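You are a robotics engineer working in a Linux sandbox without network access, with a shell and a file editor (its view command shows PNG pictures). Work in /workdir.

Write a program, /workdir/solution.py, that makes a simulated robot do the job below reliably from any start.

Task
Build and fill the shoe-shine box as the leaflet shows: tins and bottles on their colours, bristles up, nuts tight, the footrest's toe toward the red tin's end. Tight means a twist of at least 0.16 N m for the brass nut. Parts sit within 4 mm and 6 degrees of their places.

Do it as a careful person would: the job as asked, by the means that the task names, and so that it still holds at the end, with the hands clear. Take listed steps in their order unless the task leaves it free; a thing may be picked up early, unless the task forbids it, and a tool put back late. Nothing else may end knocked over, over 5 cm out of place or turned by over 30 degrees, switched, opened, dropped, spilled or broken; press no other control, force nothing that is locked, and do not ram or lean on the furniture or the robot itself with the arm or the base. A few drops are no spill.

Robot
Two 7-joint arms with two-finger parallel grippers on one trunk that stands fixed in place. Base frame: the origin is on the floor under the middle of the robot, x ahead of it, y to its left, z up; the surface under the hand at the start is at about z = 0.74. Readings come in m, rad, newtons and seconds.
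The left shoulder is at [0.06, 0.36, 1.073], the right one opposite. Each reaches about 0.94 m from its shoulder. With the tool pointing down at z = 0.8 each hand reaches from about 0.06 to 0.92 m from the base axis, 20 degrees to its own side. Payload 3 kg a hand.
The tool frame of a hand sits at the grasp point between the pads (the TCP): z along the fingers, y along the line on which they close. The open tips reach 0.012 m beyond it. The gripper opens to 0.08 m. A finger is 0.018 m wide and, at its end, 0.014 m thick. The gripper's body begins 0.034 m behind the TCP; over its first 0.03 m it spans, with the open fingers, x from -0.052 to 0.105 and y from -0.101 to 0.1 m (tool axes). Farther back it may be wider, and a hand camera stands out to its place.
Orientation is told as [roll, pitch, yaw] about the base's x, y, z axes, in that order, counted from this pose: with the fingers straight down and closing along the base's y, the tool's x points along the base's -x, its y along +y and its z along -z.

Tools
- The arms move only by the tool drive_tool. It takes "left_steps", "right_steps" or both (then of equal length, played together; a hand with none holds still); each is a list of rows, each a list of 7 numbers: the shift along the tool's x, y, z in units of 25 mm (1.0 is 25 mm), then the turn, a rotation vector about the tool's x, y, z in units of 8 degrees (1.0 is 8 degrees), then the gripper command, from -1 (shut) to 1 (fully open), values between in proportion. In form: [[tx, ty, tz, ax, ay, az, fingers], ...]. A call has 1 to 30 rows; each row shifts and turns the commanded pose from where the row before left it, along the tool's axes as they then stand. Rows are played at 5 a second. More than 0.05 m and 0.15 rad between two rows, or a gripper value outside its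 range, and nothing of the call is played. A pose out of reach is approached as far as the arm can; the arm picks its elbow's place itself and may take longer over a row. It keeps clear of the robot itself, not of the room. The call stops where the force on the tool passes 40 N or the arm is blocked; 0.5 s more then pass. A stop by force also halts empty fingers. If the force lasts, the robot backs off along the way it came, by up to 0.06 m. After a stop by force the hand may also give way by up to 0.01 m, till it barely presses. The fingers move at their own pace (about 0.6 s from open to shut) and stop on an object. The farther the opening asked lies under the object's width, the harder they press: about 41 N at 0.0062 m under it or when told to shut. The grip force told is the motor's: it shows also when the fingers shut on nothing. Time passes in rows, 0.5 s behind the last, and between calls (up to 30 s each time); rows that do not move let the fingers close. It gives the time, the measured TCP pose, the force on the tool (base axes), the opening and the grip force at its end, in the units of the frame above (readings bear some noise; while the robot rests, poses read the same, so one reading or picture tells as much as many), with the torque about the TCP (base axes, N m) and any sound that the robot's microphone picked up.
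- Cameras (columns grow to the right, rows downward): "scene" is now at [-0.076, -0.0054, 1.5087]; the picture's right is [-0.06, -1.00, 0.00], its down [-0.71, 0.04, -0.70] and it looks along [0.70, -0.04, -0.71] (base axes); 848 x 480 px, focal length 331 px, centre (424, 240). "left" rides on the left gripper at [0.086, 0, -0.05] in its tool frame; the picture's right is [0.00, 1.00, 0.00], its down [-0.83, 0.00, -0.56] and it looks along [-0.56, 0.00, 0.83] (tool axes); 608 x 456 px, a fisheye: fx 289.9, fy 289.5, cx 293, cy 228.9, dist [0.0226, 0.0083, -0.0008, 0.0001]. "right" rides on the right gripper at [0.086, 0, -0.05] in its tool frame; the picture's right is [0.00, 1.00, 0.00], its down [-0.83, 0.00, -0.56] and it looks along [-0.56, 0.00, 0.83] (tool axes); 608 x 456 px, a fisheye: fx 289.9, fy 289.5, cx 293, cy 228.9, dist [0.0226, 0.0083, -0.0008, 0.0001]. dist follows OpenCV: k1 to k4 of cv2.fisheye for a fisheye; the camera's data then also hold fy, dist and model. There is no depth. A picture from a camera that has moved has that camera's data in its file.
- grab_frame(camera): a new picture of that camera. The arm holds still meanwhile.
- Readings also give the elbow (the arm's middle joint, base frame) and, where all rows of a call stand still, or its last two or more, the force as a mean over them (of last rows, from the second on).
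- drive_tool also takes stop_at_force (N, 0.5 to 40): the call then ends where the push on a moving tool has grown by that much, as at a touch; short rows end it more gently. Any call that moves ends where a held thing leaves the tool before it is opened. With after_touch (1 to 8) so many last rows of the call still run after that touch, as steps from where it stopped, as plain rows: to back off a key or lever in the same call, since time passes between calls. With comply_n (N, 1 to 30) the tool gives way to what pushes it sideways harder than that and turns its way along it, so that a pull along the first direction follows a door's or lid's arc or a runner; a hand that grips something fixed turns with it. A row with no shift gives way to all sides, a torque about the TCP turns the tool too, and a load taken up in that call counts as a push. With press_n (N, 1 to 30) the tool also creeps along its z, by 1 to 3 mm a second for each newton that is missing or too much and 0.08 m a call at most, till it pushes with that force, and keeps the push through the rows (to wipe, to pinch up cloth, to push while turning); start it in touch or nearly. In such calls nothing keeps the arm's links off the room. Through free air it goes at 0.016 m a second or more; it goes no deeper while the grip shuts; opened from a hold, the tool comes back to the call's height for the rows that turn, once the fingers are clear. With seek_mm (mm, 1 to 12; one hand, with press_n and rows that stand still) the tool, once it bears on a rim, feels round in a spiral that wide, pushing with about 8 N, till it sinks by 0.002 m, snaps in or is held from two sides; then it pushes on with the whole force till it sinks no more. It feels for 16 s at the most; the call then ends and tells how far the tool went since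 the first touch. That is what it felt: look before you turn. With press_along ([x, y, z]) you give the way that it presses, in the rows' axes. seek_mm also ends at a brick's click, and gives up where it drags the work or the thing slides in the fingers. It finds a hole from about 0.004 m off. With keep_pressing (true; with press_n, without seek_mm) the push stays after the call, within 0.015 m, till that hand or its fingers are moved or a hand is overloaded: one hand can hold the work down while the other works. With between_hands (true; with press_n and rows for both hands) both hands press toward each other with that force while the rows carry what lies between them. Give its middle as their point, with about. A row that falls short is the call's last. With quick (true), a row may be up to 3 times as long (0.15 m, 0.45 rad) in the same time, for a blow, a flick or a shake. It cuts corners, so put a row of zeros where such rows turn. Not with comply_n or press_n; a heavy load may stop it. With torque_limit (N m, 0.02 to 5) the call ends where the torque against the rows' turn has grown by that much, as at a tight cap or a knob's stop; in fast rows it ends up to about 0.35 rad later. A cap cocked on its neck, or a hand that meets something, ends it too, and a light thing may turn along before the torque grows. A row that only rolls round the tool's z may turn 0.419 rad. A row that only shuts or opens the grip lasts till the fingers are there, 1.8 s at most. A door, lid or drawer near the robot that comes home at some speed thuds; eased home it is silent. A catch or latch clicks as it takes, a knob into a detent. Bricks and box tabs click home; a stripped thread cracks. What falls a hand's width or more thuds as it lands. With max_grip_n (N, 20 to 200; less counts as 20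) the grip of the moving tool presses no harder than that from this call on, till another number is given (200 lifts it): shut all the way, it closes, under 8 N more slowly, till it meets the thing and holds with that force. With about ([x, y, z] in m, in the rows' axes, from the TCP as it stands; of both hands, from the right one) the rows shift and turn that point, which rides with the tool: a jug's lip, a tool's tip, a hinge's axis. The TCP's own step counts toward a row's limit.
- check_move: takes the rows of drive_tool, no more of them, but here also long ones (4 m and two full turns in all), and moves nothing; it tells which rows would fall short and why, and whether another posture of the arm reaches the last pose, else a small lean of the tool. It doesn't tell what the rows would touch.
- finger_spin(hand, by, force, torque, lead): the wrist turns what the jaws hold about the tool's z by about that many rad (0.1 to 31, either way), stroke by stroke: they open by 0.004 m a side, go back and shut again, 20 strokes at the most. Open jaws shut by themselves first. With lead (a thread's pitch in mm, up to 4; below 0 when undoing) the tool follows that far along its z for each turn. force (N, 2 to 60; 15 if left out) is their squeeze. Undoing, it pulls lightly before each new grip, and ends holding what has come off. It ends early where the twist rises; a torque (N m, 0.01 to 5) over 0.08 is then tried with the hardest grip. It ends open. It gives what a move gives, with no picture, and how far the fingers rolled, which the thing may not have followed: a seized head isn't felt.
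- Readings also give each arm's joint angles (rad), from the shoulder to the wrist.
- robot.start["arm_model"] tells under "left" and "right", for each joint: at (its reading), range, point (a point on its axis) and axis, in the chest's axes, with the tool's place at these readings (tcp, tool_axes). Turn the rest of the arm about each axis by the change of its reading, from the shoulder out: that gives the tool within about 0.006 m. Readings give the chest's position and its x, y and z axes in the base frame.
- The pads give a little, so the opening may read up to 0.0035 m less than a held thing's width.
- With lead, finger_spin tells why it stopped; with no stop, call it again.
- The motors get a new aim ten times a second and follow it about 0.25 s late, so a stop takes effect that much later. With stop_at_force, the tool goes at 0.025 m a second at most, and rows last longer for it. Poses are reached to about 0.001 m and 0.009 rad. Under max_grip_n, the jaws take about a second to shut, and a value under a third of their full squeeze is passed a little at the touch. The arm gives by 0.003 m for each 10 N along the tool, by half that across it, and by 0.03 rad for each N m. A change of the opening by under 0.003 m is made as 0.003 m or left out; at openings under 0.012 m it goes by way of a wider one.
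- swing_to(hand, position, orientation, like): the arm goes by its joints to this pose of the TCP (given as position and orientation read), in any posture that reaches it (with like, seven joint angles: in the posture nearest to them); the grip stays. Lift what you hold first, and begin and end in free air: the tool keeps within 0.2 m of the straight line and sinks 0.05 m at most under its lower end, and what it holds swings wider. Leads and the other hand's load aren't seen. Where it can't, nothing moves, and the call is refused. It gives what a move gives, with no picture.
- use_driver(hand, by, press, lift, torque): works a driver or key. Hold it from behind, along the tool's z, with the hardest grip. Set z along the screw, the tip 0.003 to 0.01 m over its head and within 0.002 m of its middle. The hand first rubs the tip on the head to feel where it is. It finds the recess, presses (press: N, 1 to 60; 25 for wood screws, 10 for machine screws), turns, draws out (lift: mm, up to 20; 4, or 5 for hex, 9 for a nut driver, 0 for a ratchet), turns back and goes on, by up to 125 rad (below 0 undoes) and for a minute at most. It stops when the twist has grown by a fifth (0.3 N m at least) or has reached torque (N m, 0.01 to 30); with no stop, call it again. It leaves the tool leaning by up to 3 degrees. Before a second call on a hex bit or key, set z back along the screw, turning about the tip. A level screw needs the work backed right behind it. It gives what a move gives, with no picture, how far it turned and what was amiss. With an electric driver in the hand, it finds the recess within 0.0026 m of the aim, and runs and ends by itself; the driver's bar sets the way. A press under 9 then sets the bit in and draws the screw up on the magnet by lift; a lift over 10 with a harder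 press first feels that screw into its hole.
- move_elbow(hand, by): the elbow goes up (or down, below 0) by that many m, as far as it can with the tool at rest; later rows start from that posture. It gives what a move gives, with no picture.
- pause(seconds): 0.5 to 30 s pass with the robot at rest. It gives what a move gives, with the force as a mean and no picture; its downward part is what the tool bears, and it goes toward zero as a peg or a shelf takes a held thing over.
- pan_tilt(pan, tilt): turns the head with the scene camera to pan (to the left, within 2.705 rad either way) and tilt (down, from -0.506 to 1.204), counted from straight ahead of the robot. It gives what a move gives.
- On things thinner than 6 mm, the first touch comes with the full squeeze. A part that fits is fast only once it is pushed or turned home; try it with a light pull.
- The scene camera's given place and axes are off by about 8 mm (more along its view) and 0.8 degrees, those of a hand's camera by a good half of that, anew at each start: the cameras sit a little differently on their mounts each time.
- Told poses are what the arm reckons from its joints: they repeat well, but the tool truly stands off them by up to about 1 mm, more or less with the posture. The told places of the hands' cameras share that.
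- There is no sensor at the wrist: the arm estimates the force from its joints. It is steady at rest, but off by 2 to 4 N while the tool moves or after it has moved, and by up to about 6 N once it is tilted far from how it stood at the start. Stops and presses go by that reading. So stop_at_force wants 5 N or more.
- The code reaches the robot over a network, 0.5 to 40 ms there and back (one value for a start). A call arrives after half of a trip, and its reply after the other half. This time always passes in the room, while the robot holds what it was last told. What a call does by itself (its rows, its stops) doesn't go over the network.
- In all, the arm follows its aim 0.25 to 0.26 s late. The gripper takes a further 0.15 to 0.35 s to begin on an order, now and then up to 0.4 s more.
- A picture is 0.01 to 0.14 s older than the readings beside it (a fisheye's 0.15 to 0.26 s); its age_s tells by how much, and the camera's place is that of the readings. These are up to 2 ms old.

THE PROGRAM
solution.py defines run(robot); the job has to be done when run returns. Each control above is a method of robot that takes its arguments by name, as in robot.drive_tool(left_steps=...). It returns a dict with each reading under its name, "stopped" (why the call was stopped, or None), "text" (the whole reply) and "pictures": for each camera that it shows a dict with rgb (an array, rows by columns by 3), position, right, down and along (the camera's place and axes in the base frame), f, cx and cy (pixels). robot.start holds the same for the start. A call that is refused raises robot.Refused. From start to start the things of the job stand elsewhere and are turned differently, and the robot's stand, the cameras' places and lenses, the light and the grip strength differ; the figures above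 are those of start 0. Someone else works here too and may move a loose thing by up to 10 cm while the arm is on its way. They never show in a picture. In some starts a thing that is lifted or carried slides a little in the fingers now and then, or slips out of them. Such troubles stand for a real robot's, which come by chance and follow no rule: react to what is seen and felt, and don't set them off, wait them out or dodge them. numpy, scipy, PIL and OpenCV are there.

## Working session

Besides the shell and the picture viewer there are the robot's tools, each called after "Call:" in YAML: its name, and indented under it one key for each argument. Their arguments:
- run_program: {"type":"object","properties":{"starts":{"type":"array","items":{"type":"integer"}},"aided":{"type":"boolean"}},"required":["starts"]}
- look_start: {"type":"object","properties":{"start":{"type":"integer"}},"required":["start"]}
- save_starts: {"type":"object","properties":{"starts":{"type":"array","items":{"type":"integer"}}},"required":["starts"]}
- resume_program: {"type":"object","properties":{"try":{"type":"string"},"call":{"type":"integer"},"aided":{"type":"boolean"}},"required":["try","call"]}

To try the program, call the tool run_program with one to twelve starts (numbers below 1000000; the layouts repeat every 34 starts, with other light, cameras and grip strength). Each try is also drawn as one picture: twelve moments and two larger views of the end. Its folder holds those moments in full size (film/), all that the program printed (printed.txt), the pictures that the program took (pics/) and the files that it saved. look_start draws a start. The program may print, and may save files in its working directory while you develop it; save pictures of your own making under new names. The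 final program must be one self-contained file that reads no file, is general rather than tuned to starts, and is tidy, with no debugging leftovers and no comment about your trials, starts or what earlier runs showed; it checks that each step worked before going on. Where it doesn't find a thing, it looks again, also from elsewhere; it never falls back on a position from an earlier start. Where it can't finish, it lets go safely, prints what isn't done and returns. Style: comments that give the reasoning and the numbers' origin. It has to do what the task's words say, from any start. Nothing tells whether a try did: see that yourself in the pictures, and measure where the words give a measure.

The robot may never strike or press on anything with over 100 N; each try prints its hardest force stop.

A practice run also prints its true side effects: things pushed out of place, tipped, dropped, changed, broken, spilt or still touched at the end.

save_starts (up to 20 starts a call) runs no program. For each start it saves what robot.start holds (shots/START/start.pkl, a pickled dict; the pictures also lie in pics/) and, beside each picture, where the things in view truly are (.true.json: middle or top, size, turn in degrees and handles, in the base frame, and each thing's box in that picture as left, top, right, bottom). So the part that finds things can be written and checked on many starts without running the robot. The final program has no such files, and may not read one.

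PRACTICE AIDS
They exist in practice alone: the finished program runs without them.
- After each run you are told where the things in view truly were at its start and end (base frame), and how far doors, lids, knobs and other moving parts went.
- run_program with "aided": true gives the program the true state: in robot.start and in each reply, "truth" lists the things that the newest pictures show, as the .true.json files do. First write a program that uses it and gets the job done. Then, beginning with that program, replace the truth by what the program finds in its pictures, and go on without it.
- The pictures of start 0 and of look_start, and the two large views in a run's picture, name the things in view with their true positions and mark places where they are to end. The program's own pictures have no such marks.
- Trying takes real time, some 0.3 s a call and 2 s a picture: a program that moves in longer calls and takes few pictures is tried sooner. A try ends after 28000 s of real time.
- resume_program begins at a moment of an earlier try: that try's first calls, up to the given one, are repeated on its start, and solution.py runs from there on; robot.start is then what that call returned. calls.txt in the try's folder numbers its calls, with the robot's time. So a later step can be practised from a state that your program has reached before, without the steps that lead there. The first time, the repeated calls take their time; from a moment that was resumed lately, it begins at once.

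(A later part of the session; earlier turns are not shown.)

```bash
cd /workdir/dev; cat src/00_head* src/10_geom* src/20_shapes*
```

```text
import functools
import itertools

import cv2
import numpy as np
from scipy.ndimage import maximum_filter
from scipy.optimize import least_squares
from scipy.spatial import cKDTree
from scipy.spatial.transform import Rotation
# ---------------------------------------------------------------------------
# Poses are 4 x 4 matrices, lengths are metres unless they say mm.
# ---------------------------------------------------------------------------

MM = 0.001
DEG = np.pi / 180
UP = np.array([0.0, 0.0, 1.0])


def frame(position=(0, 0, 0), turn=(0, 0, 0)):
    """A pose from a position and a rotation vector."""
    T = np.eye(4)
    T[:3, :3] = cv2.Rodrigues(np.array(turn, float))[0]
    T[:3, 3] = position
    return T


def shift(x=0.0, y=0.0, z=0.0):
    return frame((x, y, z))


def turn(x=0.0, y=0.0, z=0.0):
    return frame(turn=(x, y, z))


def inverse(T):
    out = np.eye(4)
    out[:3, :3] = T[:3, :3].T
    out[:3, 3] = -T[:3, 3] @ T[:3, :3]
    return out


def carry(T, points):
    return np.asarray(points) @ T[:3, :3].T + T[:3, 3]


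def rotation_vector(T):
    return Rotation.from_matrix(T[:3, :3]).as_rotvec()


def nudged(T, move=(0, 0, 0), spin=(0, 0, 0), about=None):
    """T turned about a point (its own origin if none) and moved, both in the outer axes."""
    about = T[:3, 3] if about is None else np.asarray(about)
    return frame(about + move, spin) @ frame(-about) @ T


def between(A, B, share):
    """The pose that lies this share of the way from A to B."""
    return nudged(A, share * (B[:3, 3] - A[:3, 3]), share * rotation_vector(B @ inverse(A)))


def apart(A, B):
    """Distance and angle between two poses."""
    return np.linalg.norm(A[:3, 3] - B[:3, 3]), np.linalg.norm(rotation_vector(A @ inverse(B)))


def unit(v):
    return v / (np.linalg.norm(v, axis=-1, keepdims=True) + 1e-12)


def heading(v):
    return np.arctan2(v[1], v[0])


def tilt(T):
    """Angle between a thing's z axis and the vertical."""
    return np.arccos(np.clip(T[2, 2], -1, 1))


def wrapped(angle):
    return (angle + np.pi) % (2 * np.pi) - np.pi


# ---------------------------------------------------------------------------
# Shapes: every thing is a few convex solids. The same shape serves to find
# the thing in pictures, to tell what it hides and to keep the hands off it.
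# ---------------------------------------------------------------------------

EDGE_STEP = 3 * MM   # spacing of the points on edges, about 6 px in a close picture
SKIN_STEP = 5 * MM   # spacing of the points on faces, well under a finger's thickness


def spread(a, b, step):
    """Evenly spaced points between a and b, without the ends."""
    n = max(1, int(round(np.linalg.norm(b - a) / step)))
    return a + (b - a) * ((np.arange(n) + 0.5) / n)[:, None]


class Solid:
    """A convex body between two level outlines (mm, anticlockwise).

    rims tells whether the lower and the upper outline show as edges; they do not where the solid
    merges into another of the same colour. A solid that is not hiding only adds its edges: a
    painted disc, a hole's mouth or a low ring.
    """

    def __init__(self, low, high, z0, z1, colour=None, rims=(True, True), hiding=True):
        n = len(low)
        low = np.c_[low, np.full(n, z0)] * MM
        high = np.c_[high, np.full(n, z1)] * MM
        after = np.roll(np.arange(n), -1)
        sides = unit(np.cross(low[after] - low, high - low + UP * 1e-9))
        self.normals = np.vstack([sides, -UP, UP])
        self.offsets = np.r_[np.sum(sides * low, 1), -z0 * MM, z1 * MM]
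        self.corners = np.vstack([low, high])
        self.colour, self.hiding = colour, hiding

        lines = [(high[i], high[after[i]], i, n + 1, rims[1]) for i in range(n)]
        if z1 > z0:
            lines += [(low[i], low[after[i]], i, n, rims[0]) for i in range(n)]
            lines += [(low[i], high[i], (i - 1) % n, i, sides[i - 1] @ sides[i] < 0.75) for i in range(n)]
        # One row for each edge point: place, direction, the normals of its two faces, crease or not.
        self.edges = np.array([[*point, *unit(b - a), *self.normals[f if z1 > z0 else g], *self.normals[g], crease]
                               for a, b, f, g, crease in lines for point in spread(a, b, EDGE_STEP)])

        # One row for each skin point: place, normal.
        skin = []
        stride = max(1, int(SKIN_STEP / np.linalg.norm(low[after] - low, axis=1).max()))
        for i in range(0, n, stride):
            m = max(1, int(round(np.linalg.norm(low[after[i]] - low[i]) / SKIN_STEP)))
            for share in (np.arange(m) + 0.5) / m:
                ends = [ring[i] + share * (ring[after[i]] - ring[i]) for ring in (low, high)]
                skin += [[*point, *sides[i]] for point in spread(*ends, SKIN_STEP)]
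        for ring, normal in ((low, -UP), (high, UP)):
            (x0, y0, z), (x1, y1, _) = ring.min(0), ring.max(0)
            grid = np.array([[x, y, z] for x in spread(np.r_[x0], np.r_[x1], SKIN_STEP)[:, 0]
                             for y in spread(np.r_[y0], np.r_[y1], SKIN_STEP)[:, 0]])
            inside = (grid @ sides.T <= self.offsets[:n]).all(1)
            skin += [[*point, *normal] for point in grid[inside]]
        self.skin = np.array(skin)

    def depth(self, points):
        """How far the points lie inside (negative outside), by the nearest face."""
        return (self.offsets - points @ self.normals.T).min(-1)

    def hides(self, points, eye, grow):
        """Which of the points the solid, grown by so much, hides from the eye."""
        near = points @ self.normals.T - self.offsets - grow
        far = self.normals @ eye - self.offsets - grow
        with np.errstate(divide='ignore', invalid='ignore'):
            crossing = near / (near - far)
        enter = np.where(near > 0, np.where(far > 0, np.inf, crossing), 0).max(1)
        leave = np.where((near <= 0) & (far > 0), crossing, 1).min(1)
        return enter < leave


def circle(radius, x=0.0, y=0.0):
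    n = int(np.clip(4 * round(radius / 2), 16, 48))
    angles = np.arange(n) * 2 * np.pi / n
    # The polygon is given the circle's mean radius.
    return np.c_[np.cos(angles), np.sin(angles)] * radius * (1 + (np.pi / n) ** 2 / 3) + (x, y)


def oblong(x0, x1, y0, y1):
    (x0, x1), (y0, y1) = sorted((x0, x1)), sorted((y0, y1))
    return np.array([[x0, y0], [x1, y0], [x1, y1], [x0, y1]], float)


def block(x0, x1, y0, y1, z0, z1, colour=None, **more):
    outline = oblong(x0, x1, y0, y1)
    return Solid(outline, outline, z0, z1, colour, **more)


def rod(radius, z0, z1, colour=None, x=0.0, y=0.0, top=None, **more):
    outline = circle(radius, x, y)
    return Solid(outline, (outline - (x, y)) * (top or radius) / radius + (x, y), z0, z1, colour, **more)


def disc(radius, z, x=0.0, y=0.0, colour=None):
    return rod(radius, z, z, colour, x, y, hiding=False)


class Shape:
    def __init__(self, *solids):
        self.solids = solids
        self.bodies = [s for s in solids if s.hiding]
        self.edges = np.vstack([s.edges for s in solids])
        self.corners = np.vstack([s.corners for s in solids])
        self.low, self.high = self.corners.min(0), self.corners.max(0)
        self.centre = (self.low + self.high) / 2
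        self.radius = np.linalg.norm(self.corners - self.centre, axis=1).max()
        skin = np.vstack([s.skin for s in solids])
        colours = np.concatenate([[s.colour or ''] * len(s.skin) for s in solids])
        outside = self.depth(skin[:, :3] + 0.3 * MM * skin[:, 3:]) < 0
        self.skin, self.colours = skin[outside], colours[outside]
        self.points = np.vstack([self.skin[:, :3], self.corners])

    def depth(self, points):
        return np.max([s.depth(points) for s in self.bodies] + [np.full(points.shape[:-1], -1.0)], 0)

    def hides(self, points, eye, grow):
        hidden = np.zeros(len(points), bool)
        sight = points - eye
        for solid in self.bodies:
            # Only lines of sight that pass the solid's bounding ball need the full test.
            centre = solid.corners.mean(0)
            reach = np.linalg.norm(solid.corners - centre, axis=1).max() + 2 * abs(grow)
            share = np.clip(sight @ (centre - eye) / np.sum(sight * sight, 1), 0, 1)
            close = ~hidden & (np.linalg.norm(eye + share[:, None] * sight - centre, axis=1) < reach)
            if close.any():
                hidden[close] = solid.hides(points[close], eye, grow)
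        return hidden

    def outline(self, eye):
        """The edge points that the eye sees: places, directions, and which lie on a silhouette."""
        e = self.edges
        sight = unit(eye - e[:, :3])
        one, other = np.sum(e[:, 6:9] * sight, 1), np.sum(e[:, 9:12] * sight, 1)
        silhouette = (one > 0) != (other > 0)
        chosen = np.flatnonzero(silhouette | ((e[:, 12] > 0) & (one > 0) & (other > 0)))
        # Where a solid merges into the next, a line of sight just past its rim meets that one: no edge shows.
        aside = unit(np.cross(e[chosen, 3:6], sight[chosen]))
        aside *= np.sign(np.sum(aside * (e[chosen, 6:9] + e[chosen, 9:12]), 1))[:, None]
        chosen = chosen[(e[chosen, 12] > 0) | (self.depth(e[chosen, :3] + 0.3 * MM * aside - 1.5 * MM * sight[chosen]) < 0)]
        chosen = chosen[~self.hides(e[chosen, :3] + 0.6 * MM * sight[chosen], eye, -0.1 * MM)]
        return e[chosen, :3], e[chosen, 3:6], silhouette[chosen]

    def faces(self, eye):
        """The skin points that the eye sees squarely enough, and their colours."""
        sight = unit(eye - self.skin[:, :3])
        chosen = np.flatnonzero((np.sum(self.skin[:, 3:] * sight, 1) > 0.3) & (self.colours != ''))
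        chosen = chosen[~self.hides(self.skin[chosen, :3] + 0.6 * MM * sight[chosen], eye, -0.1 * MM)]
        return self.skin[chosen, :3], self.colours[chosen]
# ---------------------------------------------------------------------------
# The kit. All sizes are in mm and were measured in close pictures of the parts.
# A part's origin is the middle of the face that it stands on in the box.
# ---------------------------------------------------------------------------


def tin(colour):
    return Shape(rod(25, 0, 12, 'metal'), rod(25.75, 12, 21.5, colour))


def bottle(colour):
    return Shape(rod(13.8, 0, 52.5, colour), rod(13.8, 52.5, 60.5, colour, top=9.5, rims=(False, False)),
                 rod(10.8, 60.5, 76.7, 'black'))


def plank(length, thickness, height, colour, *more):
    return Shape(block(-length / 2, length / 2, -thickness / 2, thickness / 2, 0, height, colour), *more)


STUD_Y, STUD_TOP, END_HEIGHT, BRIDGE_HEIGHT, PEG_X, PEG_LENGTH = 128, 138, 110, 14, 30, 12
SOLE = np.array([(77.4, 7.7), (72.4, 16), (62.6, 19.1), (30.9, 26), (22, 25.8), (-70, 18.6), (-74, 11.8)])
SOLE = np.vstack([SOLE, SOLE[::-1] * (1, -1)])

SHAPES = {
    'black tin': tin('black'), 'brown tin': tin('brown'), 'red tin': tin('red'),
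    'blue bottle': bottle('blue'), 'white bottle': bottle('white'),
    'dauber': Shape(rod(10.8, 0, 8.5, 'felt'), rod(11, 8.5, 12.2, 'beech', rims=(True, False)),
                    rod(11, 12.2, 22.8, 'beech', top=7.2, rims=(False, False)),
                    rod(7.2, 22.8, 56.4, 'beech', top=7.8, rims=(False, True))),
    'brush': Shape(block(-41, 41, -13.6, 13.6, 0, 13.5, 'beech', rims=(True, False)),
                   Solid(oblong(-36.4, 36.4, -10.7, 10.7), oblong(-37.2, 37.2, -11.3, 11.3), 13.5, 32.4, 'black')),
    'nut': Shape(rod(8.4, 0, 5.5, 'brass'), rod(12.95, 5.5, 16, 'brass'), disc(2.8, 16)),
    'divider': plank(232.7, 5.7, 31, 'beech'),
    'side board': plank(229.3, 5.7, 42, 'walnut'),
    'end board': plank(132, 11.7, END_HEIGHT, 'walnut', rod(2.8, END_HEIGHT, STUD_TOP, 'steel')),
    'bridge': plank(286, 36, BRIDGE_HEIGHT, 'walnut', *[disc(radius, BRIDGE_HEIGHT, end * x) for end in (-1, 1)
                                                         for radius, x in ((3.4, STUD_Y), (4.1, PEG_X))]),
    # The toe points along x. The pegs reach below the origin, into the bridge.
    'footrest': Shape(rod(3.6, -PEG_LENGTH, 0, 'steel', PEG_X), rod(3.6, -PEG_LENGTH, 0, 'steel', -PEG_X),
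                      block(-37.2, 37.2, -7.5, 7.5, 0, 18.4, 'steel'), Solid(SOLE, SOLE, 18.4, 25.4, 'steel'),
                      block(-35.3, -30.8, -19.2, 19.2, 25.4, 33.4, 'steel')),
}

# The box's axes: origin in the middle of the base's top, y along the box, the tins' row at -x.
SEATS = {'black tin': (-37, 73), 'brown tin': (-37, 0), 'red tin': (-37, -73),
         'white bottle': (41, 88), 'blue bottle': (41, 42), 'dauber': (41, -1), 'brush': (37, -66.5)}
RING_HEIGHT, FRAME_HEIGHT, FORK_HEIGHT, POST_HEIGHT = 6.3, 7, 16, 42


def base_shape():
    solids = [block(-92.4, 92.4, -144.2, 144.2, -14, 0, 'walnut')]
    for name, paint, colour in (('black tin', 23, 'black'), ('brown tin', 23, 'brown'), ('red tin', 23, 'red'),
                                ('white bottle', 11, 'white'), ('blue bottle', 11, 'blue'), ('dauber', 8, 'felt')):
        x, y = SEATS[name]
        solids += [rod(paint + 7.4, 0, RING_HEIGHT, None, x, y, hiding=False), disc(paint + 5, RING_HEIGHT, x, y),
                   disc(paint, 0.6, x, y, colour)]
    x, y = SEATS['brush']
    for end in (-1, 1):
        solids += [block(x - 18, x + 18, y + end * 42.7, y + end * 45.3, 0, FRAME_HEIGHT),
                   block(-7.4, 7.4, end * 117.6, end * 120.8, 0, FORK_HEIGHT)]
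        for side in (-1, 1):
            solids += [block(x + side * 15.4, x + side * 18, y + end * 14.3, y + end * 42.7, 0, FRAME_HEIGHT),
                       block(side * 3.8, side * 7.4, end * 105.2, end * 117.6, 0, FORK_HEIGHT)]
            # A corner post, and the cheeks of its slots for a side board and an end board.
            solids += [block(side * x0, side * x1, end * y0, end * y1, 0, POST_HEIGHT) for x0, x1, y0, y1 in
                       ((67.1, 84.9, 117, 138.9), (67.1, 72.6, 109.1, 117), (79.4, 84.9, 109.1, 117),
                        (59.1, 67.1, 117, 121.4), (59.1, 67.1, 134.5, 138.9))]
    return Shape(*solids)


BASE = base_shape()

# Each material from shade over plain light to glare, as a camera gives it once its colours are
# scaled so that the work board reads BOARD_COLOUR. Shade is warm, as its light comes off the board.
BOARD_COLOUR = np.array([185, 150, 105])
COLOURS = {
    'black': [(30, 24, 18), (41, 31, 19), (56, 52, 47), (80, 73, 69), (112, 107, 100)],
    'brown': [(102, 66, 43), (129, 73, 38), (149, 96, 68), (180, 140, 118), (235, 212, 200)],
    'red': [(150, 35, 28), (150, 55, 44), (174, 68, 62), (196, 120, 107), (240, 190, 185)],
    'blue': [(43, 47, 55), (43, 53, 72), (50, 72, 112), (80, 103, 145), (119, 101, 77)],
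    'white': [(94, 78, 55), (125, 108, 84), (164, 151, 131), (225, 220, 210)],
    'felt': [(75, 58, 36), (92, 84, 68), (130, 120, 102), (175, 165, 148)],
    'beech': [(70, 50, 28), (95, 66, 34), (130, 94, 54), (198, 154, 98), (205, 168, 120)],
    'walnut': [(50, 30, 17), (75, 43, 22), (110, 66, 42), (143, 92, 65), (160, 122, 102)],
    'brass': [(116, 75, 19), (150, 110, 35), (200, 160, 45), (184, 145, 69), (235, 220, 120)],
    'steel': [(87, 83, 79), (135, 124, 108), (147, 143, 137), (215, 212, 208)],
    'metal': [(78, 60, 37), (108, 84, 54), (90, 86, 80), (170, 165, 158)],
    'board': [(126, 99, 68), (160, 130, 92), (188, 151, 104), (204, 168, 121)],
    'table': [(114, 111, 105), (157, 155, 150), (175, 173, 168)],
}


def hand_blocks(opening):
    """The hand as blocks in the tool's axes (x0, x1, y0, y1, z0, z1), from the robot's description and pictures of it."""
    g = opening / 2 / MM
    finger = [(-9, 9, g, g + 14, -8, 12), (-10, 10, g + 2, g + 20, -18, -5), (-10.5, 10.5, g + 6, g + 26, -34, -14)]
    return np.array(finger + [(x0, x1, -y1, -y0, z0, z1) for x0, x1, y0, y1, z0, z1 in finger] + [
        (-22, 22, -101, 101, -105, -34),     # body
        (-52, -22, -17, 17, -82, -42),       # plug
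        (66, 107, -19, 19, -82, -43),        # camera
        (22, 82, -19, 19, -100, -66),        # its strut
        (-46, 95, -46, 46, -165, -105),      # last link with its nose
        (-50, 50, -50, 50, -260, -165)])     # wrist


def hand_shape(opening):
    """The part of the hand that its own camera sees."""
    return Shape(*[block(*sides) for sides in hand_blocks(opening)[:7]])
```

```bash
cd /workdir/dev; cat src/30_vision* src/35_base*
```

```text
# ---------------------------------------------------------------------------
# Pictures, and fitting shapes to their edges
# ---------------------------------------------------------------------------

EDGES_KEPT = 5


class View:
    """One picture with its camera. mount is the correction of the camera's told place, gain that of its colours."""

    def __init__(self, picture, mount, in_front=(), gain=1.0):
        self.rgb, self.gain = picture['rgb'].astype(np.float32), gain
        self.told = frame(picture['position'])
        axes = np.stack([picture['right'], picture['down'], picture['along']], 1)
        self.told[:3, :3] = Rotation.from_matrix(axes).as_matrix()
        self.mount, self.in_front = mount, list(in_front)
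        self.focal = np.array([picture['f'], picture.get('fy', picture['f'])])
        self.middle = np.array([picture['cx'], picture['cy']])
        self.fisheye = picture.get('dist')
        self.smooth = cv2.GaussianBlur(self.rgb, (0, 0), 0.7)
        self.slopes = [cv2.Sobel(self.smooth, cv2.CV_32F, *axis, scale=1 / 8) for axis in ((1, 0), (0, 1))]

    @property
    def pose(self):
        return self.told @ self.mount

    def evidence(self):
        return evidence_of(self)

    def rebase(self, axes):
        """Expresses the view in new axes, which are given in the old ones."""
        self.told = inverse(axes) @ self.told
        self.in_front = [(shape, inverse(axes) @ pose) for shape, pose in self.in_front]

    def pixels(self, local):
        """Pixels of points given in the camera's axes."""
        if self.fisheye is None:
            return local[..., :2] / np.maximum(local[..., 2:], 1e-6) * self.focal + self.middle
        radius = np.hypot(local[..., 0], local[..., 1]) + 1e-12
        angle = np.arctan2(radius, local[..., 2])
        k, square = self.fisheye, angle * angle
        bent = angle * (1 + square * (k[0] + square * (k[1] + square * (k[2] + square * k[3]))))
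        return local[..., :2] * (bent / radius)[..., None] * self.focal + self.middle

    def project(self, points):
        return self.pixels(carry(inverse(self.pose), points))

    def rays(self, pixels):
        """The directions in which these pixels of a fisheye look."""
        angles = np.linspace(0, 1.5, 100)
        bent = self.pixels(np.c_[np.sin(angles), 0 * angles, np.cos(angles)])[:, 0]
        flat = (pixels - self.middle) / self.focal
        angle = np.interp(np.linalg.norm(flat, axis=-1), (bent - self.middle[0]) / self.focal[0], angles)[..., None]
        return np.concatenate([unit(flat) * np.sin(angle), np.cos(angle)], -1) @ self.pose[:3, :3].T

    def shows(self, pixels):
        """The fisheye's picture is black beyond 1.1 focal lengths from its middle."""
        rows, columns = self.rgb.shape[:2]
        inside = (pixels >= 3).all(-1) & (pixels[..., 0] < columns - 4) & (pixels[..., 1] < rows - 4)
        if self.fisheye is not None:
            inside &= np.linalg.norm((pixels - self.middle) / self.focal, axis=-1) < 1.07
        return inside

    def clear(self, points, others=()):
        """Which points are in the picture and hidden neither by a hand nor by one of the others."""
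        clear = self.shows(self.project(points))
        for (shape, pose), grow in [(o, 2.5 * MM) for o in self.in_front] + [(o, 0.0) for o in others]:
            back = inverse(pose)
            eye, local = carry(back, self.pose[:3, 3]), carry(back, points[clear])
            clear[clear] = ~shape.hides(local + 1.5 * MM * unit(eye - local), eye, grow)
        return clear

    def edges_across(self, pixels, normals, reach):
        """The clearest edges on a line across each pixel: how far off (px), how clear (0 to 1)."""
        steps = np.arange(-reach - 1, reach + 1.01, 0.5)
        line = pixels[:, None] + normals[:, None] * steps[:, None]
        du, dv = (sample(slope, line) for slope in self.slopes)
        nu, nv = normals[:, None, :1], normals[:, None, 1:]
        across = np.linalg.norm(du * nu + dv * nv, axis=2)
        along = np.linalg.norm(dv * nu - du * nv, axis=2)
        before, here, after = across[:, :-2], across[:, 1:-1], across[:, 2:]
        peak = (here > before) & (here >= after)
        offsets = steps[1:-1] + 0.25 * (after - before) / np.where(peak, 2 * here - before - after, 1) * peak
        # An edge counts by its contrast, so that one in the shade counts too. The grain reaches
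        # about 2 grey levels per px; an edge that runs at a slant to the outline is another one.
        brightness = np.linalg.norm(sample(self.smooth, line[:, 1:-1]), axis=2)
        contrast = np.maximum(here - 1.5 * along[:, 1:-1] - 1.5, 0) * peak / (brightness + 40)
        best = np.argsort(-contrast, axis=1)[:, :EDGES_KEPT]
        contrast = np.take_along_axis(contrast, best, 1)
        return np.take_along_axis(offsets, best, 1), contrast / (contrast + 0.04)


def sample(image, pixels):
    """Bilinear samples at a 2-D array of pixels."""
    return cv2.remap(image, pixels.astype(np.float32), None, cv2.INTER_LINEAR, borderMode=cv2.BORDER_REPLICATE)


def tints(rgb):
    """Brightness and two colour differences as logarithms, so that a colour cast only shifts them."""
    r, g, b = np.moveaxis(np.log(rgb + 15.0), -1, 0)
    return np.stack([g, 2 * (r - g), 2 * (g - b)], -1).astype(np.float32)


class Sighting:
    """The outline that a shape at a pose should show in a view, and the edges found near it."""

    def __init__(self, view, shape, pose, others, reach):
        self.view = view
        local = inverse(view.pose) @ pose
        points, directions, silhouette = shape.outline(inverse(local)[:3, 3])
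        pixels = view.pixels(carry(local, points))
        ahead = view.pixels(carry(local, points + 0.5 * MM * directions)) - pixels
        # An edge point stands for as much of the outline as it covers in the picture, 4 px at most.
        length = np.linalg.norm(ahead, axis=1) * EDGE_STEP / (0.5 * MM)
        keep = view.clear(carry(pose, points), others) & (length > 0.7)
        self.points, self.pixels, self.silhouette = points[keep], pixels[keep], silhouette[keep]
        self.normals = unit(ahead[keep])[:, ::-1] * (1, -1)
        self.weights = np.minimum(length[keep] / 4, 1)
        self.offsets, self.clarity = np.zeros((2, 0, EDGES_KEPT))
        if keep.any():
            self.offsets, self.clarity = view.edges_across(self.pixels, self.normals, reach)

    def moved(self, local):
        """How far (px) each point lies across the outline with the shape at this pose before the camera."""
        return np.sum((self.view.pixels(carry(local, self.points)) - self.pixels) * self.normals, 1)


def fit(seen, spreads, others=(), wide=False):
    """Finds the numbers x for which shapes match the edges in their views.

    seen lists (view, shape, place): place(x) is the shape's pose for that view. spreads tells how
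    far each number may be from 0. Every outline point is drawn to the edges near it by their
    clarity and nearness; "near" shrinks to 0.7 px, so stray edges drop out. That finds its way from
    about 5 px off; a wide fit starts from the best of many guesses and finds it from 16 px.
    Returns x and the share of the outline that lies on edges.
    """
    spreads = np.asarray(spreads, float)
    backs = [inverse(view.pose) for view, _, _ in seen]
    x = np.zeros(len(spreads))
    for near, reach in ((1.8, 16), (1.8, 6), (1.1, 4), (0.7, 3)) if wide else ((2.5, 7), (1.3, 4), (0.7, 3)):
        sightings = [Sighting(view, shape, place(x * spreads), others, reach) for view, shape, place in seen]

        def moved(x):
            return np.concatenate([s.moved(back @ place(x * spreads)) for s, back, (_, _, place) in zip(sightings, backs, seen)])

        offsets = np.vstack([s.offsets for s in sightings])
        clarity = np.vstack([s.clarity for s in sightings])
        # Neighbouring points share their errors, so about four of them count as one measurement.
        weights = np.concatenate([s.weights for s in sightings]) / 4
        if weights.sum() < 2:
            return np.zeros(len(x)), 0.0
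        slopes = np.stack([moved(x + 0.01 * step) / 0.01 for step in np.eye(len(x))], 1)

        def pulls(change, near):
            return clarity * np.exp(-0.5 * ((offsets - (slopes @ change)[:, None]) / near) ** 2)

        change = np.zeros(len(x))
        if reach > 10:
            guesses = np.random.default_rng(0).normal(size=(2000, len(x))) * np.linspace(0, 1.7, 2000)[:, None] ** 0.5
            change = max(guesses, key=lambda guess: weights @ np.log(pulls(guess, near).sum(1) + 0.25) - guess @ guess / 2)
        for _ in range(12):
            pull = pulls(change, near)
            pull *= (weights / near ** 2 / (pull.sum(1) + 0.25))[:, None]
            normal = slopes.T @ (slopes * pull.sum(1)[:, None]) + np.eye(len(x))
            change = np.linalg.solve(normal, slopes.T @ (pull * offsets).sum(1) - x)
        x = x + change
    return x * spreads, np.average(pulls(change, 1.0).max(1), weights=weights)


def fitted(views, shape, pose, spreads, others=(), wide=False, axes=np.eye(4)):
    """A shape's pose as the views show it, and its support.

    spreads are three shifts (mm) and three turns (degrees) about its centre, along the given axes.
    """
    pivot = axes.copy()
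    pivot[:3, 3] = carry(pose, shape.centre)
    local = inverse(pivot) @ pose

    def place(x):
        return pivot @ frame(x[:3], x[3:]) @ local

    x, support = fit([(view, shape, place) for view in views], np.multiply(spreads, [MM] * 3 + [DEG] * 3), others, wide)
    return place(x), support
# ---------------------------------------------------------------------------
# Finding the base, and with it the true places of the cameras
# ---------------------------------------------------------------------------


def level_grid(pose, x_range, y_range, cell):
    """Points on the x-y plane of a pose: rows run along x, columns along y."""
    x, y = np.meshgrid(np.arange(*x_range, cell), np.arange(*y_range, cell), indexing='ij')
    return carry(pose, np.stack([x, y, np.zeros_like(x)], -1))


def match_base(view, guess, reach, yaws, cell):
    """Slides a drawing of the empty base over the view, flattened onto the guessed plane.

    Returns the correlation and the pose at the best match.
    """
    half = np.array([110, 160]) * MM
    plan = level_grid(np.eye(4), (-half[0], half[0]), (-half[1], half[1]), cell)
    drawing = np.tile(BOARD_COLOUR.astype(float), plan.shape[:2] + (1,))
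    for solid in BASE.solids:
        if solid.colour:
            drawing[solid.depth(plan + UP * solid.corners[:, 2].max()) > -1e-6] = COLOURS[solid.colour][-3]
    best = (-1.0, guess)
    for yaw in yaws:
        plane = guess @ turn(z=yaw)
        grid = level_grid(plane, *[(-h - reach, h + reach) for h in half], cell)
        flat = tints(sample(view.smooth, view.project(grid)))
        clear = view.clear(grid.reshape(-1, 3)).reshape(grid.shape[:2])
        flat[~clear] = flat[clear].mean(0) if clear.any() else 0
        _, score, _, (column, row) = cv2.minMaxLoc(cv2.matchTemplate(flat, tints(drawing), cv2.TM_CCOEFF_NORMED))
        best = max(best, (score, plane @ shift(row * cell - reach, column * cell - reach)), key=lambda found: found[0])
    return best


def calibrate(views, guess):
    """Finds the base's pose and corrects the camera's mount, from views at several turns of one hand.

    An error of the mount turns with the hand while the base stays, which tells the two apart.
    Returns the pose and the share of the base's outline that lies on edges.
    """
    mount = views[0].mount
    spreads = np.r_[[20 * MM] * 3, 0.3 * DEG, 0.3 * DEG, 5 * DEG, [5 * MM] * 3, [0.5 * DEG] * 3]

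    def placer(view, base):
        # Moving the camera by a step looks like moving the base by the opposite step.
        camera = view.pose
        return lambda x: camera @ inverse(frame(x[6:9], x[9:12])) @ inverse(camera) @ nudged(base, x[:3], x[3:6])

    # First each view by itself, then the numbers that put the discs where most views showed them.
    marks = np.array([[x * MM, y * MM, 0] for x, y in SEATS.values()])
    alone = []
    for view in views:
        _, rough = match_base(view, guess, 50 * MM, np.array([-4, 0, 4]) * DEG, 2 * MM)
        pose, support = fitted([view], BASE, rough, (4, 4, 5, 1, 1, 1), wide=True)
        if support > 0.25:
            alone.append((view, placer(view, guess), view.project(carry(pose, marks))))
    if len(alone) < 3:
        return guess, 0.0
    x = spreads * least_squares(
        lambda x: np.concatenate([x] + [(view.project(carry(place(x * spreads), marks)) - pixels).ravel()
                                        for view, place, pixels in alone]), np.zeros(12), loss='soft_l1').x
    base = nudged(guess, x[:3], x[3:6])
    mount[:] = mount @ frame(x[6:9], x[9:12])
    x, support = fit([(view, BASE, placer(view, base)) for view in views], spreads / 3)
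    mount[:] = mount @ frame(x[6:9], x[9:12])
    return nudged(base, x[:3], x[3:6]), support
```

```bash
cd /workdir/dev; cat src/40_world* src/45_find*
```

```text
# ---------------------------------------------------------------------------
# What stands where
# ---------------------------------------------------------------------------

BOARD_Z, TABLE_Z = -14 * MM, -26 * MM   # the work board that the kit lies on, and the table
WORK_BOARD = Shape(block(-205, 134, -440, 440, -26, -14, 'beech'))
LEAFLET = Shape(Solid(oblong(0, 186, -210, 210), oblong(145, 148, -210, 210), 0, 265, 'white'))

# The racks are part of the work board. Each is given by the pose of the part that stands in it.
ALONG_Y = turn(z=90 * DEG)
RACKS = [(kind, shift(x * MM, y * MM, z * MM) @ ALONG_Y) for kind, x, y, z in (
    ('divider', -165, 300, -14), ('side board', -115, 300, -14), ('side board', -65, 300, -14),
    ('end board', 5, 255, -14), ('end board', 90, 355, -14), ('bridge', -160, 0, -4))]
SOCKETS = shift(0, -340 * MM, 0) @ turn(z=-90 * DEG)
FITTINGS = Shape(
    *[block(x - 10, x + 10, y + end * reach - 7, y + end * reach + 7, -14, 2) for end in (-1, 1) for x, y, reach in
      ((-165, 300, 97), (-115, 300, 97), (-65, 300, 97), (5, 255, 50), (90, 355, 50))],
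    *[block(-186, -134, end * 80 - 5, end * 80 + 5, -14, 4) for end in (-1, 1)],
    *[rod(8.5, -14, 0, None, 0, y) for y in (-310, -370)],
    *[rod(4, -14, -2, None, -165, y) for y in (-345, -400)])
BIN = Shape(block(20, 260, 470, 660, -26, 110))


def ground(points):
    """The height of the base, the work board or the table under each point."""
    x, y = points[..., 0], points[..., 1]
    on_base = (abs(x) < BASE.high[0]) & (abs(y) < BASE.high[1])
    on_board = (x > WORK_BOARD.low[0]) & (x < WORK_BOARD.high[0]) & (abs(y) < WORK_BOARD.high[1])
    return np.where(on_base, 0.0, np.where(on_board, BOARD_Z, TABLE_Z))


def rested(shape, pose):
    """The pose, raised if it sinks into the ground."""
    corners = carry(pose, shape.corners)
    return shift(z=max(0.0, (ground(corners) - corners[:, 2]).max())) @ pose


class Thing:
    """A part or a fixture. pose is None while it is lost; place is where it sits in the box, once it does."""

    def __init__(self, kind, pose=None, shape=None):
        self.kind, self.pose, self.place = kind, pose, None
        self.shape = shape or SHAPES[kind]
        self.last_seen = None
        self.sure = False   # just confirmed from several sides

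    @property
    def centre(self):
        return carry(self.pose, self.shape.centre)

    def lose(self):
        self.last_seen, self.pose, self.place = self.centre, None, None


class Obstacles:
    """Points on everything that stands above the ground, for keeping the hands clear."""

    def __init__(self, things):
        points = np.vstack([carry(t.pose, t.shape.points) for t in things if t.pose is not None] +
                           [WORK_BOARD.edges[:, :3]])
        # The flat tops of base and board are left to ground(), which is exact and quicker.
        flat = (abs(points[:, 2] - ground(points)) < MM) & (abs(ground(points + 6 * MM) - ground(points - 6 * MM)) < MM)
        self.points = points[~flat & (points[:, 2] > TABLE_Z)].astype(np.float32)

    def clearance(self, pose, blocks, enough=12 * MM, standing=False):
        """The least distance, up to enough, between these blocks at a pose and anything else (but the ground, if they stand on it)."""
        corners = carry(pose, blocks[:, CORNERS])
        least = enough if standing else min(enough, (corners[..., 2] - ground(corners)).min())
        low, high = corners.min((0, 1)) - enough, corners.max((0, 1)) + enough
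        near = self.points[self.points[:, 2] > low[2]]
        near = near[((near > low) & (near < high)).all(1)]
        return min(least, block_distance(carry(inverse(pose), near), blocks))


CORNERS = np.array([(x, y, z) for x in (0, 1) for y in (2, 3) for z in (4, 5)])


def block_distance(points, blocks):
    if len(points) == 0:
        return np.inf
    outside = [np.maximum(blocks[:, 2 * k, None] - points[:, k], points[:, k] - blocks[:, 2 * k + 1, None]) for k in range(3)]
    return np.maximum(np.maximum(outside[0], outside[1]), outside[2]).min()


def padded_hand(opening):
    """The hand's blocks in metres. Parts far from the fingers stray more when the hand is a little turned."""
    pads = np.array([0.5] * 6 + [3, 3, 4, 4, 8, 12])
    return (hand_blocks(opening) + pads[:, None] * (-1, 1, -1, 1, -1, 1)) * MM


def bounding_block(shape):
    return np.stack([shape.low, shape.high], 1).reshape(1, 6)
# ---------------------------------------------------------------------------
# Searching pictures for things whose place is not known
# ---------------------------------------------------------------------------

CELL, TILE = 4 * MM, 24   # the search grid, and the cells along a side of the tiles that it is done in
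SLANTS = 8                # edges are told apart by their direction in steps of 22.5 degrees
MATERIALS = [name for name in COLOURS if name not in ('board', 'table')]


def colour_evidence(rgb, heights):
    """For each material, from -1 to 1: how much better it explains these colours than the ground behind them does."""
    seen = tints(rgb)

    def density(name, spread):
        misses = (seen[..., None, :] - tints(np.array(COLOURS[name]))) / np.float32(spread)
        return np.exp(-0.5 * np.sum(misses * misses, -1)).mean(-1) / np.prod(spread)

    # The spreads are those measured on the parts, and on the evenly coloured board and table. The
    # cap keeps a part that has the ground's own colour from counting as absent.
    parts = {name: density(name, (0.28, 0.11, 0.15)) for name in MATERIALS}
    behind = np.select([heights > BOARD_Z, heights > TABLE_Z], [parts['walnut'], density('board', (0.18, 0.045, 0.07))],
                       density('table', (0.15, 0.04, 0.05)))
    background = np.minimum(0.6 * behind, 45) + 0.3 * np.mean(list(parts.values()), 0)
    return np.stack([np.tanh(0.5 * np.log((parts[name] + 0.5) / (background + 2))) for name in MATERIALS])


def evidence_of(view):
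    """Maps at half the picture's size: one for edges of each slant, then one for each material. 0 where the hand hides."""
    du, dv = view.slopes
    brightness = np.linalg.norm(view.smooth, axis=2)
    maps = []
    for angle in np.arange(SLANTS) * np.pi / SLANTS:
        c, s = np.float32(np.cos(angle)), np.float32(np.sin(angle))
        along, across = np.linalg.norm(du * c + dv * s, axis=2), np.linalg.norm(dv * c - du * s, axis=2)
        contrast = np.maximum(across - 1.5 * along - 1.5, 0) / (brightness + 40)
        # Edges are widened to half a grid cell either way, and count less amid print or bristles.
        clarity = cv2.dilate(contrast / (contrast + 0.04), np.ones((3, 3)))[::2, ::2]
        maps.append(2 * (clarity - 0.7 * cv2.GaussianBlur(clarity, (0, 0), 6) - 0.12))
    eye, rays = view.pose[:3, 3], view.rays(2.0 * np.moveaxis(np.indices(maps[0].shape)[::-1], 0, -1))
    heights = ground(eye + rays * (BOARD_Z - eye[2]) / np.minimum(rays[..., 2:], -0.1))
    maps = np.concatenate([maps, 0.6 * colour_evidence(view.smooth[::2, ::2] * view.gain, heights)]).astype(np.float32)
    clear = view.clear(eye + 0.3 * rays[::2, ::2].reshape(-1, 3)).reshape(rays[::2, ::2].shape[:2])
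    return maps * cv2.erode(np.kron(clear, np.ones((2, 2), np.float32)), np.ones((3, 3)), borderValue=0)


def even_directions(count):
    z, angle = 1 - (2 * np.arange(count) + 1) / count, np.arange(count) * np.pi * (3 - np.sqrt(5))
    return np.c_[np.sqrt(1 - z * z)[:, None] * np.c_[np.cos(angle), np.sin(angle)], z]


SIGHTS = even_directions(160)


@functools.cache
def marks_of(shape, sight):
    """What a shape shows from one of the SIGHTS: 48 points on edges and 24 on faces, each with its direction and its map."""
    eye = shape.centre + 0.3 * SIGHTS[sight]

    def some(weights, count):
        return np.searchsorted(np.cumsum(weights), (np.arange(count) + 0.5) / count * np.sum(weights))

    points, directions, silhouette = shape.outline(eye)
    edges = some(np.linalg.norm(np.cross(directions, SIGHTS[sight]), axis=1) * (1 + silhouette), 48)
    spots, colours = shape.faces(eye)
    faces = some(np.ones(len(spots)), 24)
    return np.vstack([np.c_[points[edges] - shape.centre, directions[edges], np.full(48, -1)],
                      np.c_[spots[faces] - shape.centre, np.zeros((24, 3)), [SLANTS + MATERIALS.index(c) for c in colours[faces]]]])


def sweep(views, shape, stances, region, levels, count):
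    """Tries a shape in each stance on each cell of a region (x0, x1, y0, y1). Returns the best few poses.

    A stance is a pose with the shape's centre over the origin and its lowest point at height 0.
    levels(points) gives the heights on which it may stand there.
    """
    steps = (np.arange(TILE) - (TILE - 1) / 2) * CELL
    cells = np.array([(x, y, 0) for x in steps for y in steps])
    # Nine knots of a tile are projected exactly, its cells by a parabola through them.
    knots = np.array([(x, y, 0) for x in (-1, 0, 1) for y in (-1, 0, 1)]) * steps[-1]
    t = steps / steps[-1]
    blend = np.kron(*[np.array([t * (t - 1) / 2, 1 - t * t, t * (t + 1) / 2], np.float32)] * 2)
    turns, centres = stances[:, :3, :3], stances[:, :3, :3] @ shape.centre + stances[:, :3, 3]
    x0, x1, y0, y1 = region
    found = []
    for x, y in itertools.product(*[np.arange(low, high, TILE * CELL) - steps[0] for low, high in ((x0, x1), (y0, y1))]):
        for level in levels(1.3 * knots + (x, y, 0)):
            middle = np.array([x, y, level])
            scores, seen = np.zeros((len(stances), len(cells)), np.float32), np.zeros(len(cells))
            for view in views:
                rows = view.evidence.shape[1]
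                shown = sample(view.evidence[0], view.project(cells + middle + centres[0])[None] / 2)[0] != 0
                if shown.mean() < 0.05:
                    continue
                sights = np.argmax((view.pose[:3, 3] - middle - centres[0]) @ turns @ SIGHTS.T, 1)
                marks = np.array([marks_of(shape, sight) for sight in sights])
                points = marks[..., :3] @ turns.transpose(0, 2, 1) + (centres + middle)[:, None]
                pixels = view.project(points[:, :, None] + knots) / 2
                ahead = view.project(points + MM * marks[..., 3:6] @ turns.transpose(0, 2, 1)) / 2 - pixels[:, :, 4]
                slant = np.round(np.arctan2(ahead[..., 1], ahead[..., 0]) * SLANTS / np.pi) % SLANTS
                top = rows * np.where(marks[..., 6] < 0, slant, marks[..., 6]).astype(np.float32).reshape(-1, 1)
                u, v = (pixels[..., axis].astype(np.float32).reshape(-1, 9) @ blend for axis in (0, 1))
                values = cv2.remap(np.vstack(view.evidence), u, np.clip(v, 0, rows - 1, out=v) + top, cv2.INTER_NEAREST)
                scores += values.reshape(len(stances), -1, len(cells)).mean(1)
                seen += shown
            best = scores.max(0) / (seen + 1) * ((cells[:, 0] + x < x1) & (cells[:, 1] + y < y1))
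            peaks = np.flatnonzero((best == maximum_filter(best.reshape(TILE, TILE), 5).ravel()) & (best > 0))
            found += [(best[k], frame(cells[k] + middle) @ stances[scores[:, k].argmax()]) for k in peaks]
    chosen = []
    for _, pose in sorted(found, key=lambda peak: -peak[0]):
        if len(chosen) < count and all(np.linalg.norm(carry(pose - other, shape.centre)) > 10 * MM for other in chosen):
            chosen.append(pose)
    return chosen


def stances_of(shape, lean, yaws):
    poses = np.array([turn(z=yaw) @ lean @ frame(-shape.centre) for yaw in yaws])
    return shift(z=-carry(poses[0], shape.corners)[:, 2].min()) @ poses


def likeness(views, shape, pose, others):
    """How well a shape at a pose explains the views, and how much of it they show (1 for all of it in one view).

    A part that is there gives 0.4 to 0.9, bare ground about 0.
    """
    total = shown = 0.0
    for view in views:
        spots, colours = shape.faces(carry(inverse(pose), view.pose[:3, 3]))
        spots = carry(pose, spots)
        clear = view.clear(spots, others)
        sighting = Sighting(view, shape, pose, others, 3)
        if clear.any() and sighting.weights.sum() > 6:
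            edges = np.average((sighting.clarity * np.exp(-0.5 * sighting.offsets ** 2)).max(1), weights=sighting.weights)
            u, v = np.round(view.project(spots[clear]) / 2).astype(int).T
            colour = view.evidence[[SLANTS + MATERIALS.index(name) for name in colours[clear]], v, u].mean()
            total, shown = total + clear.mean() * (edges + 0.7 * colour), shown + clear.mean()
    return total / (shown + 0.1), shown
```

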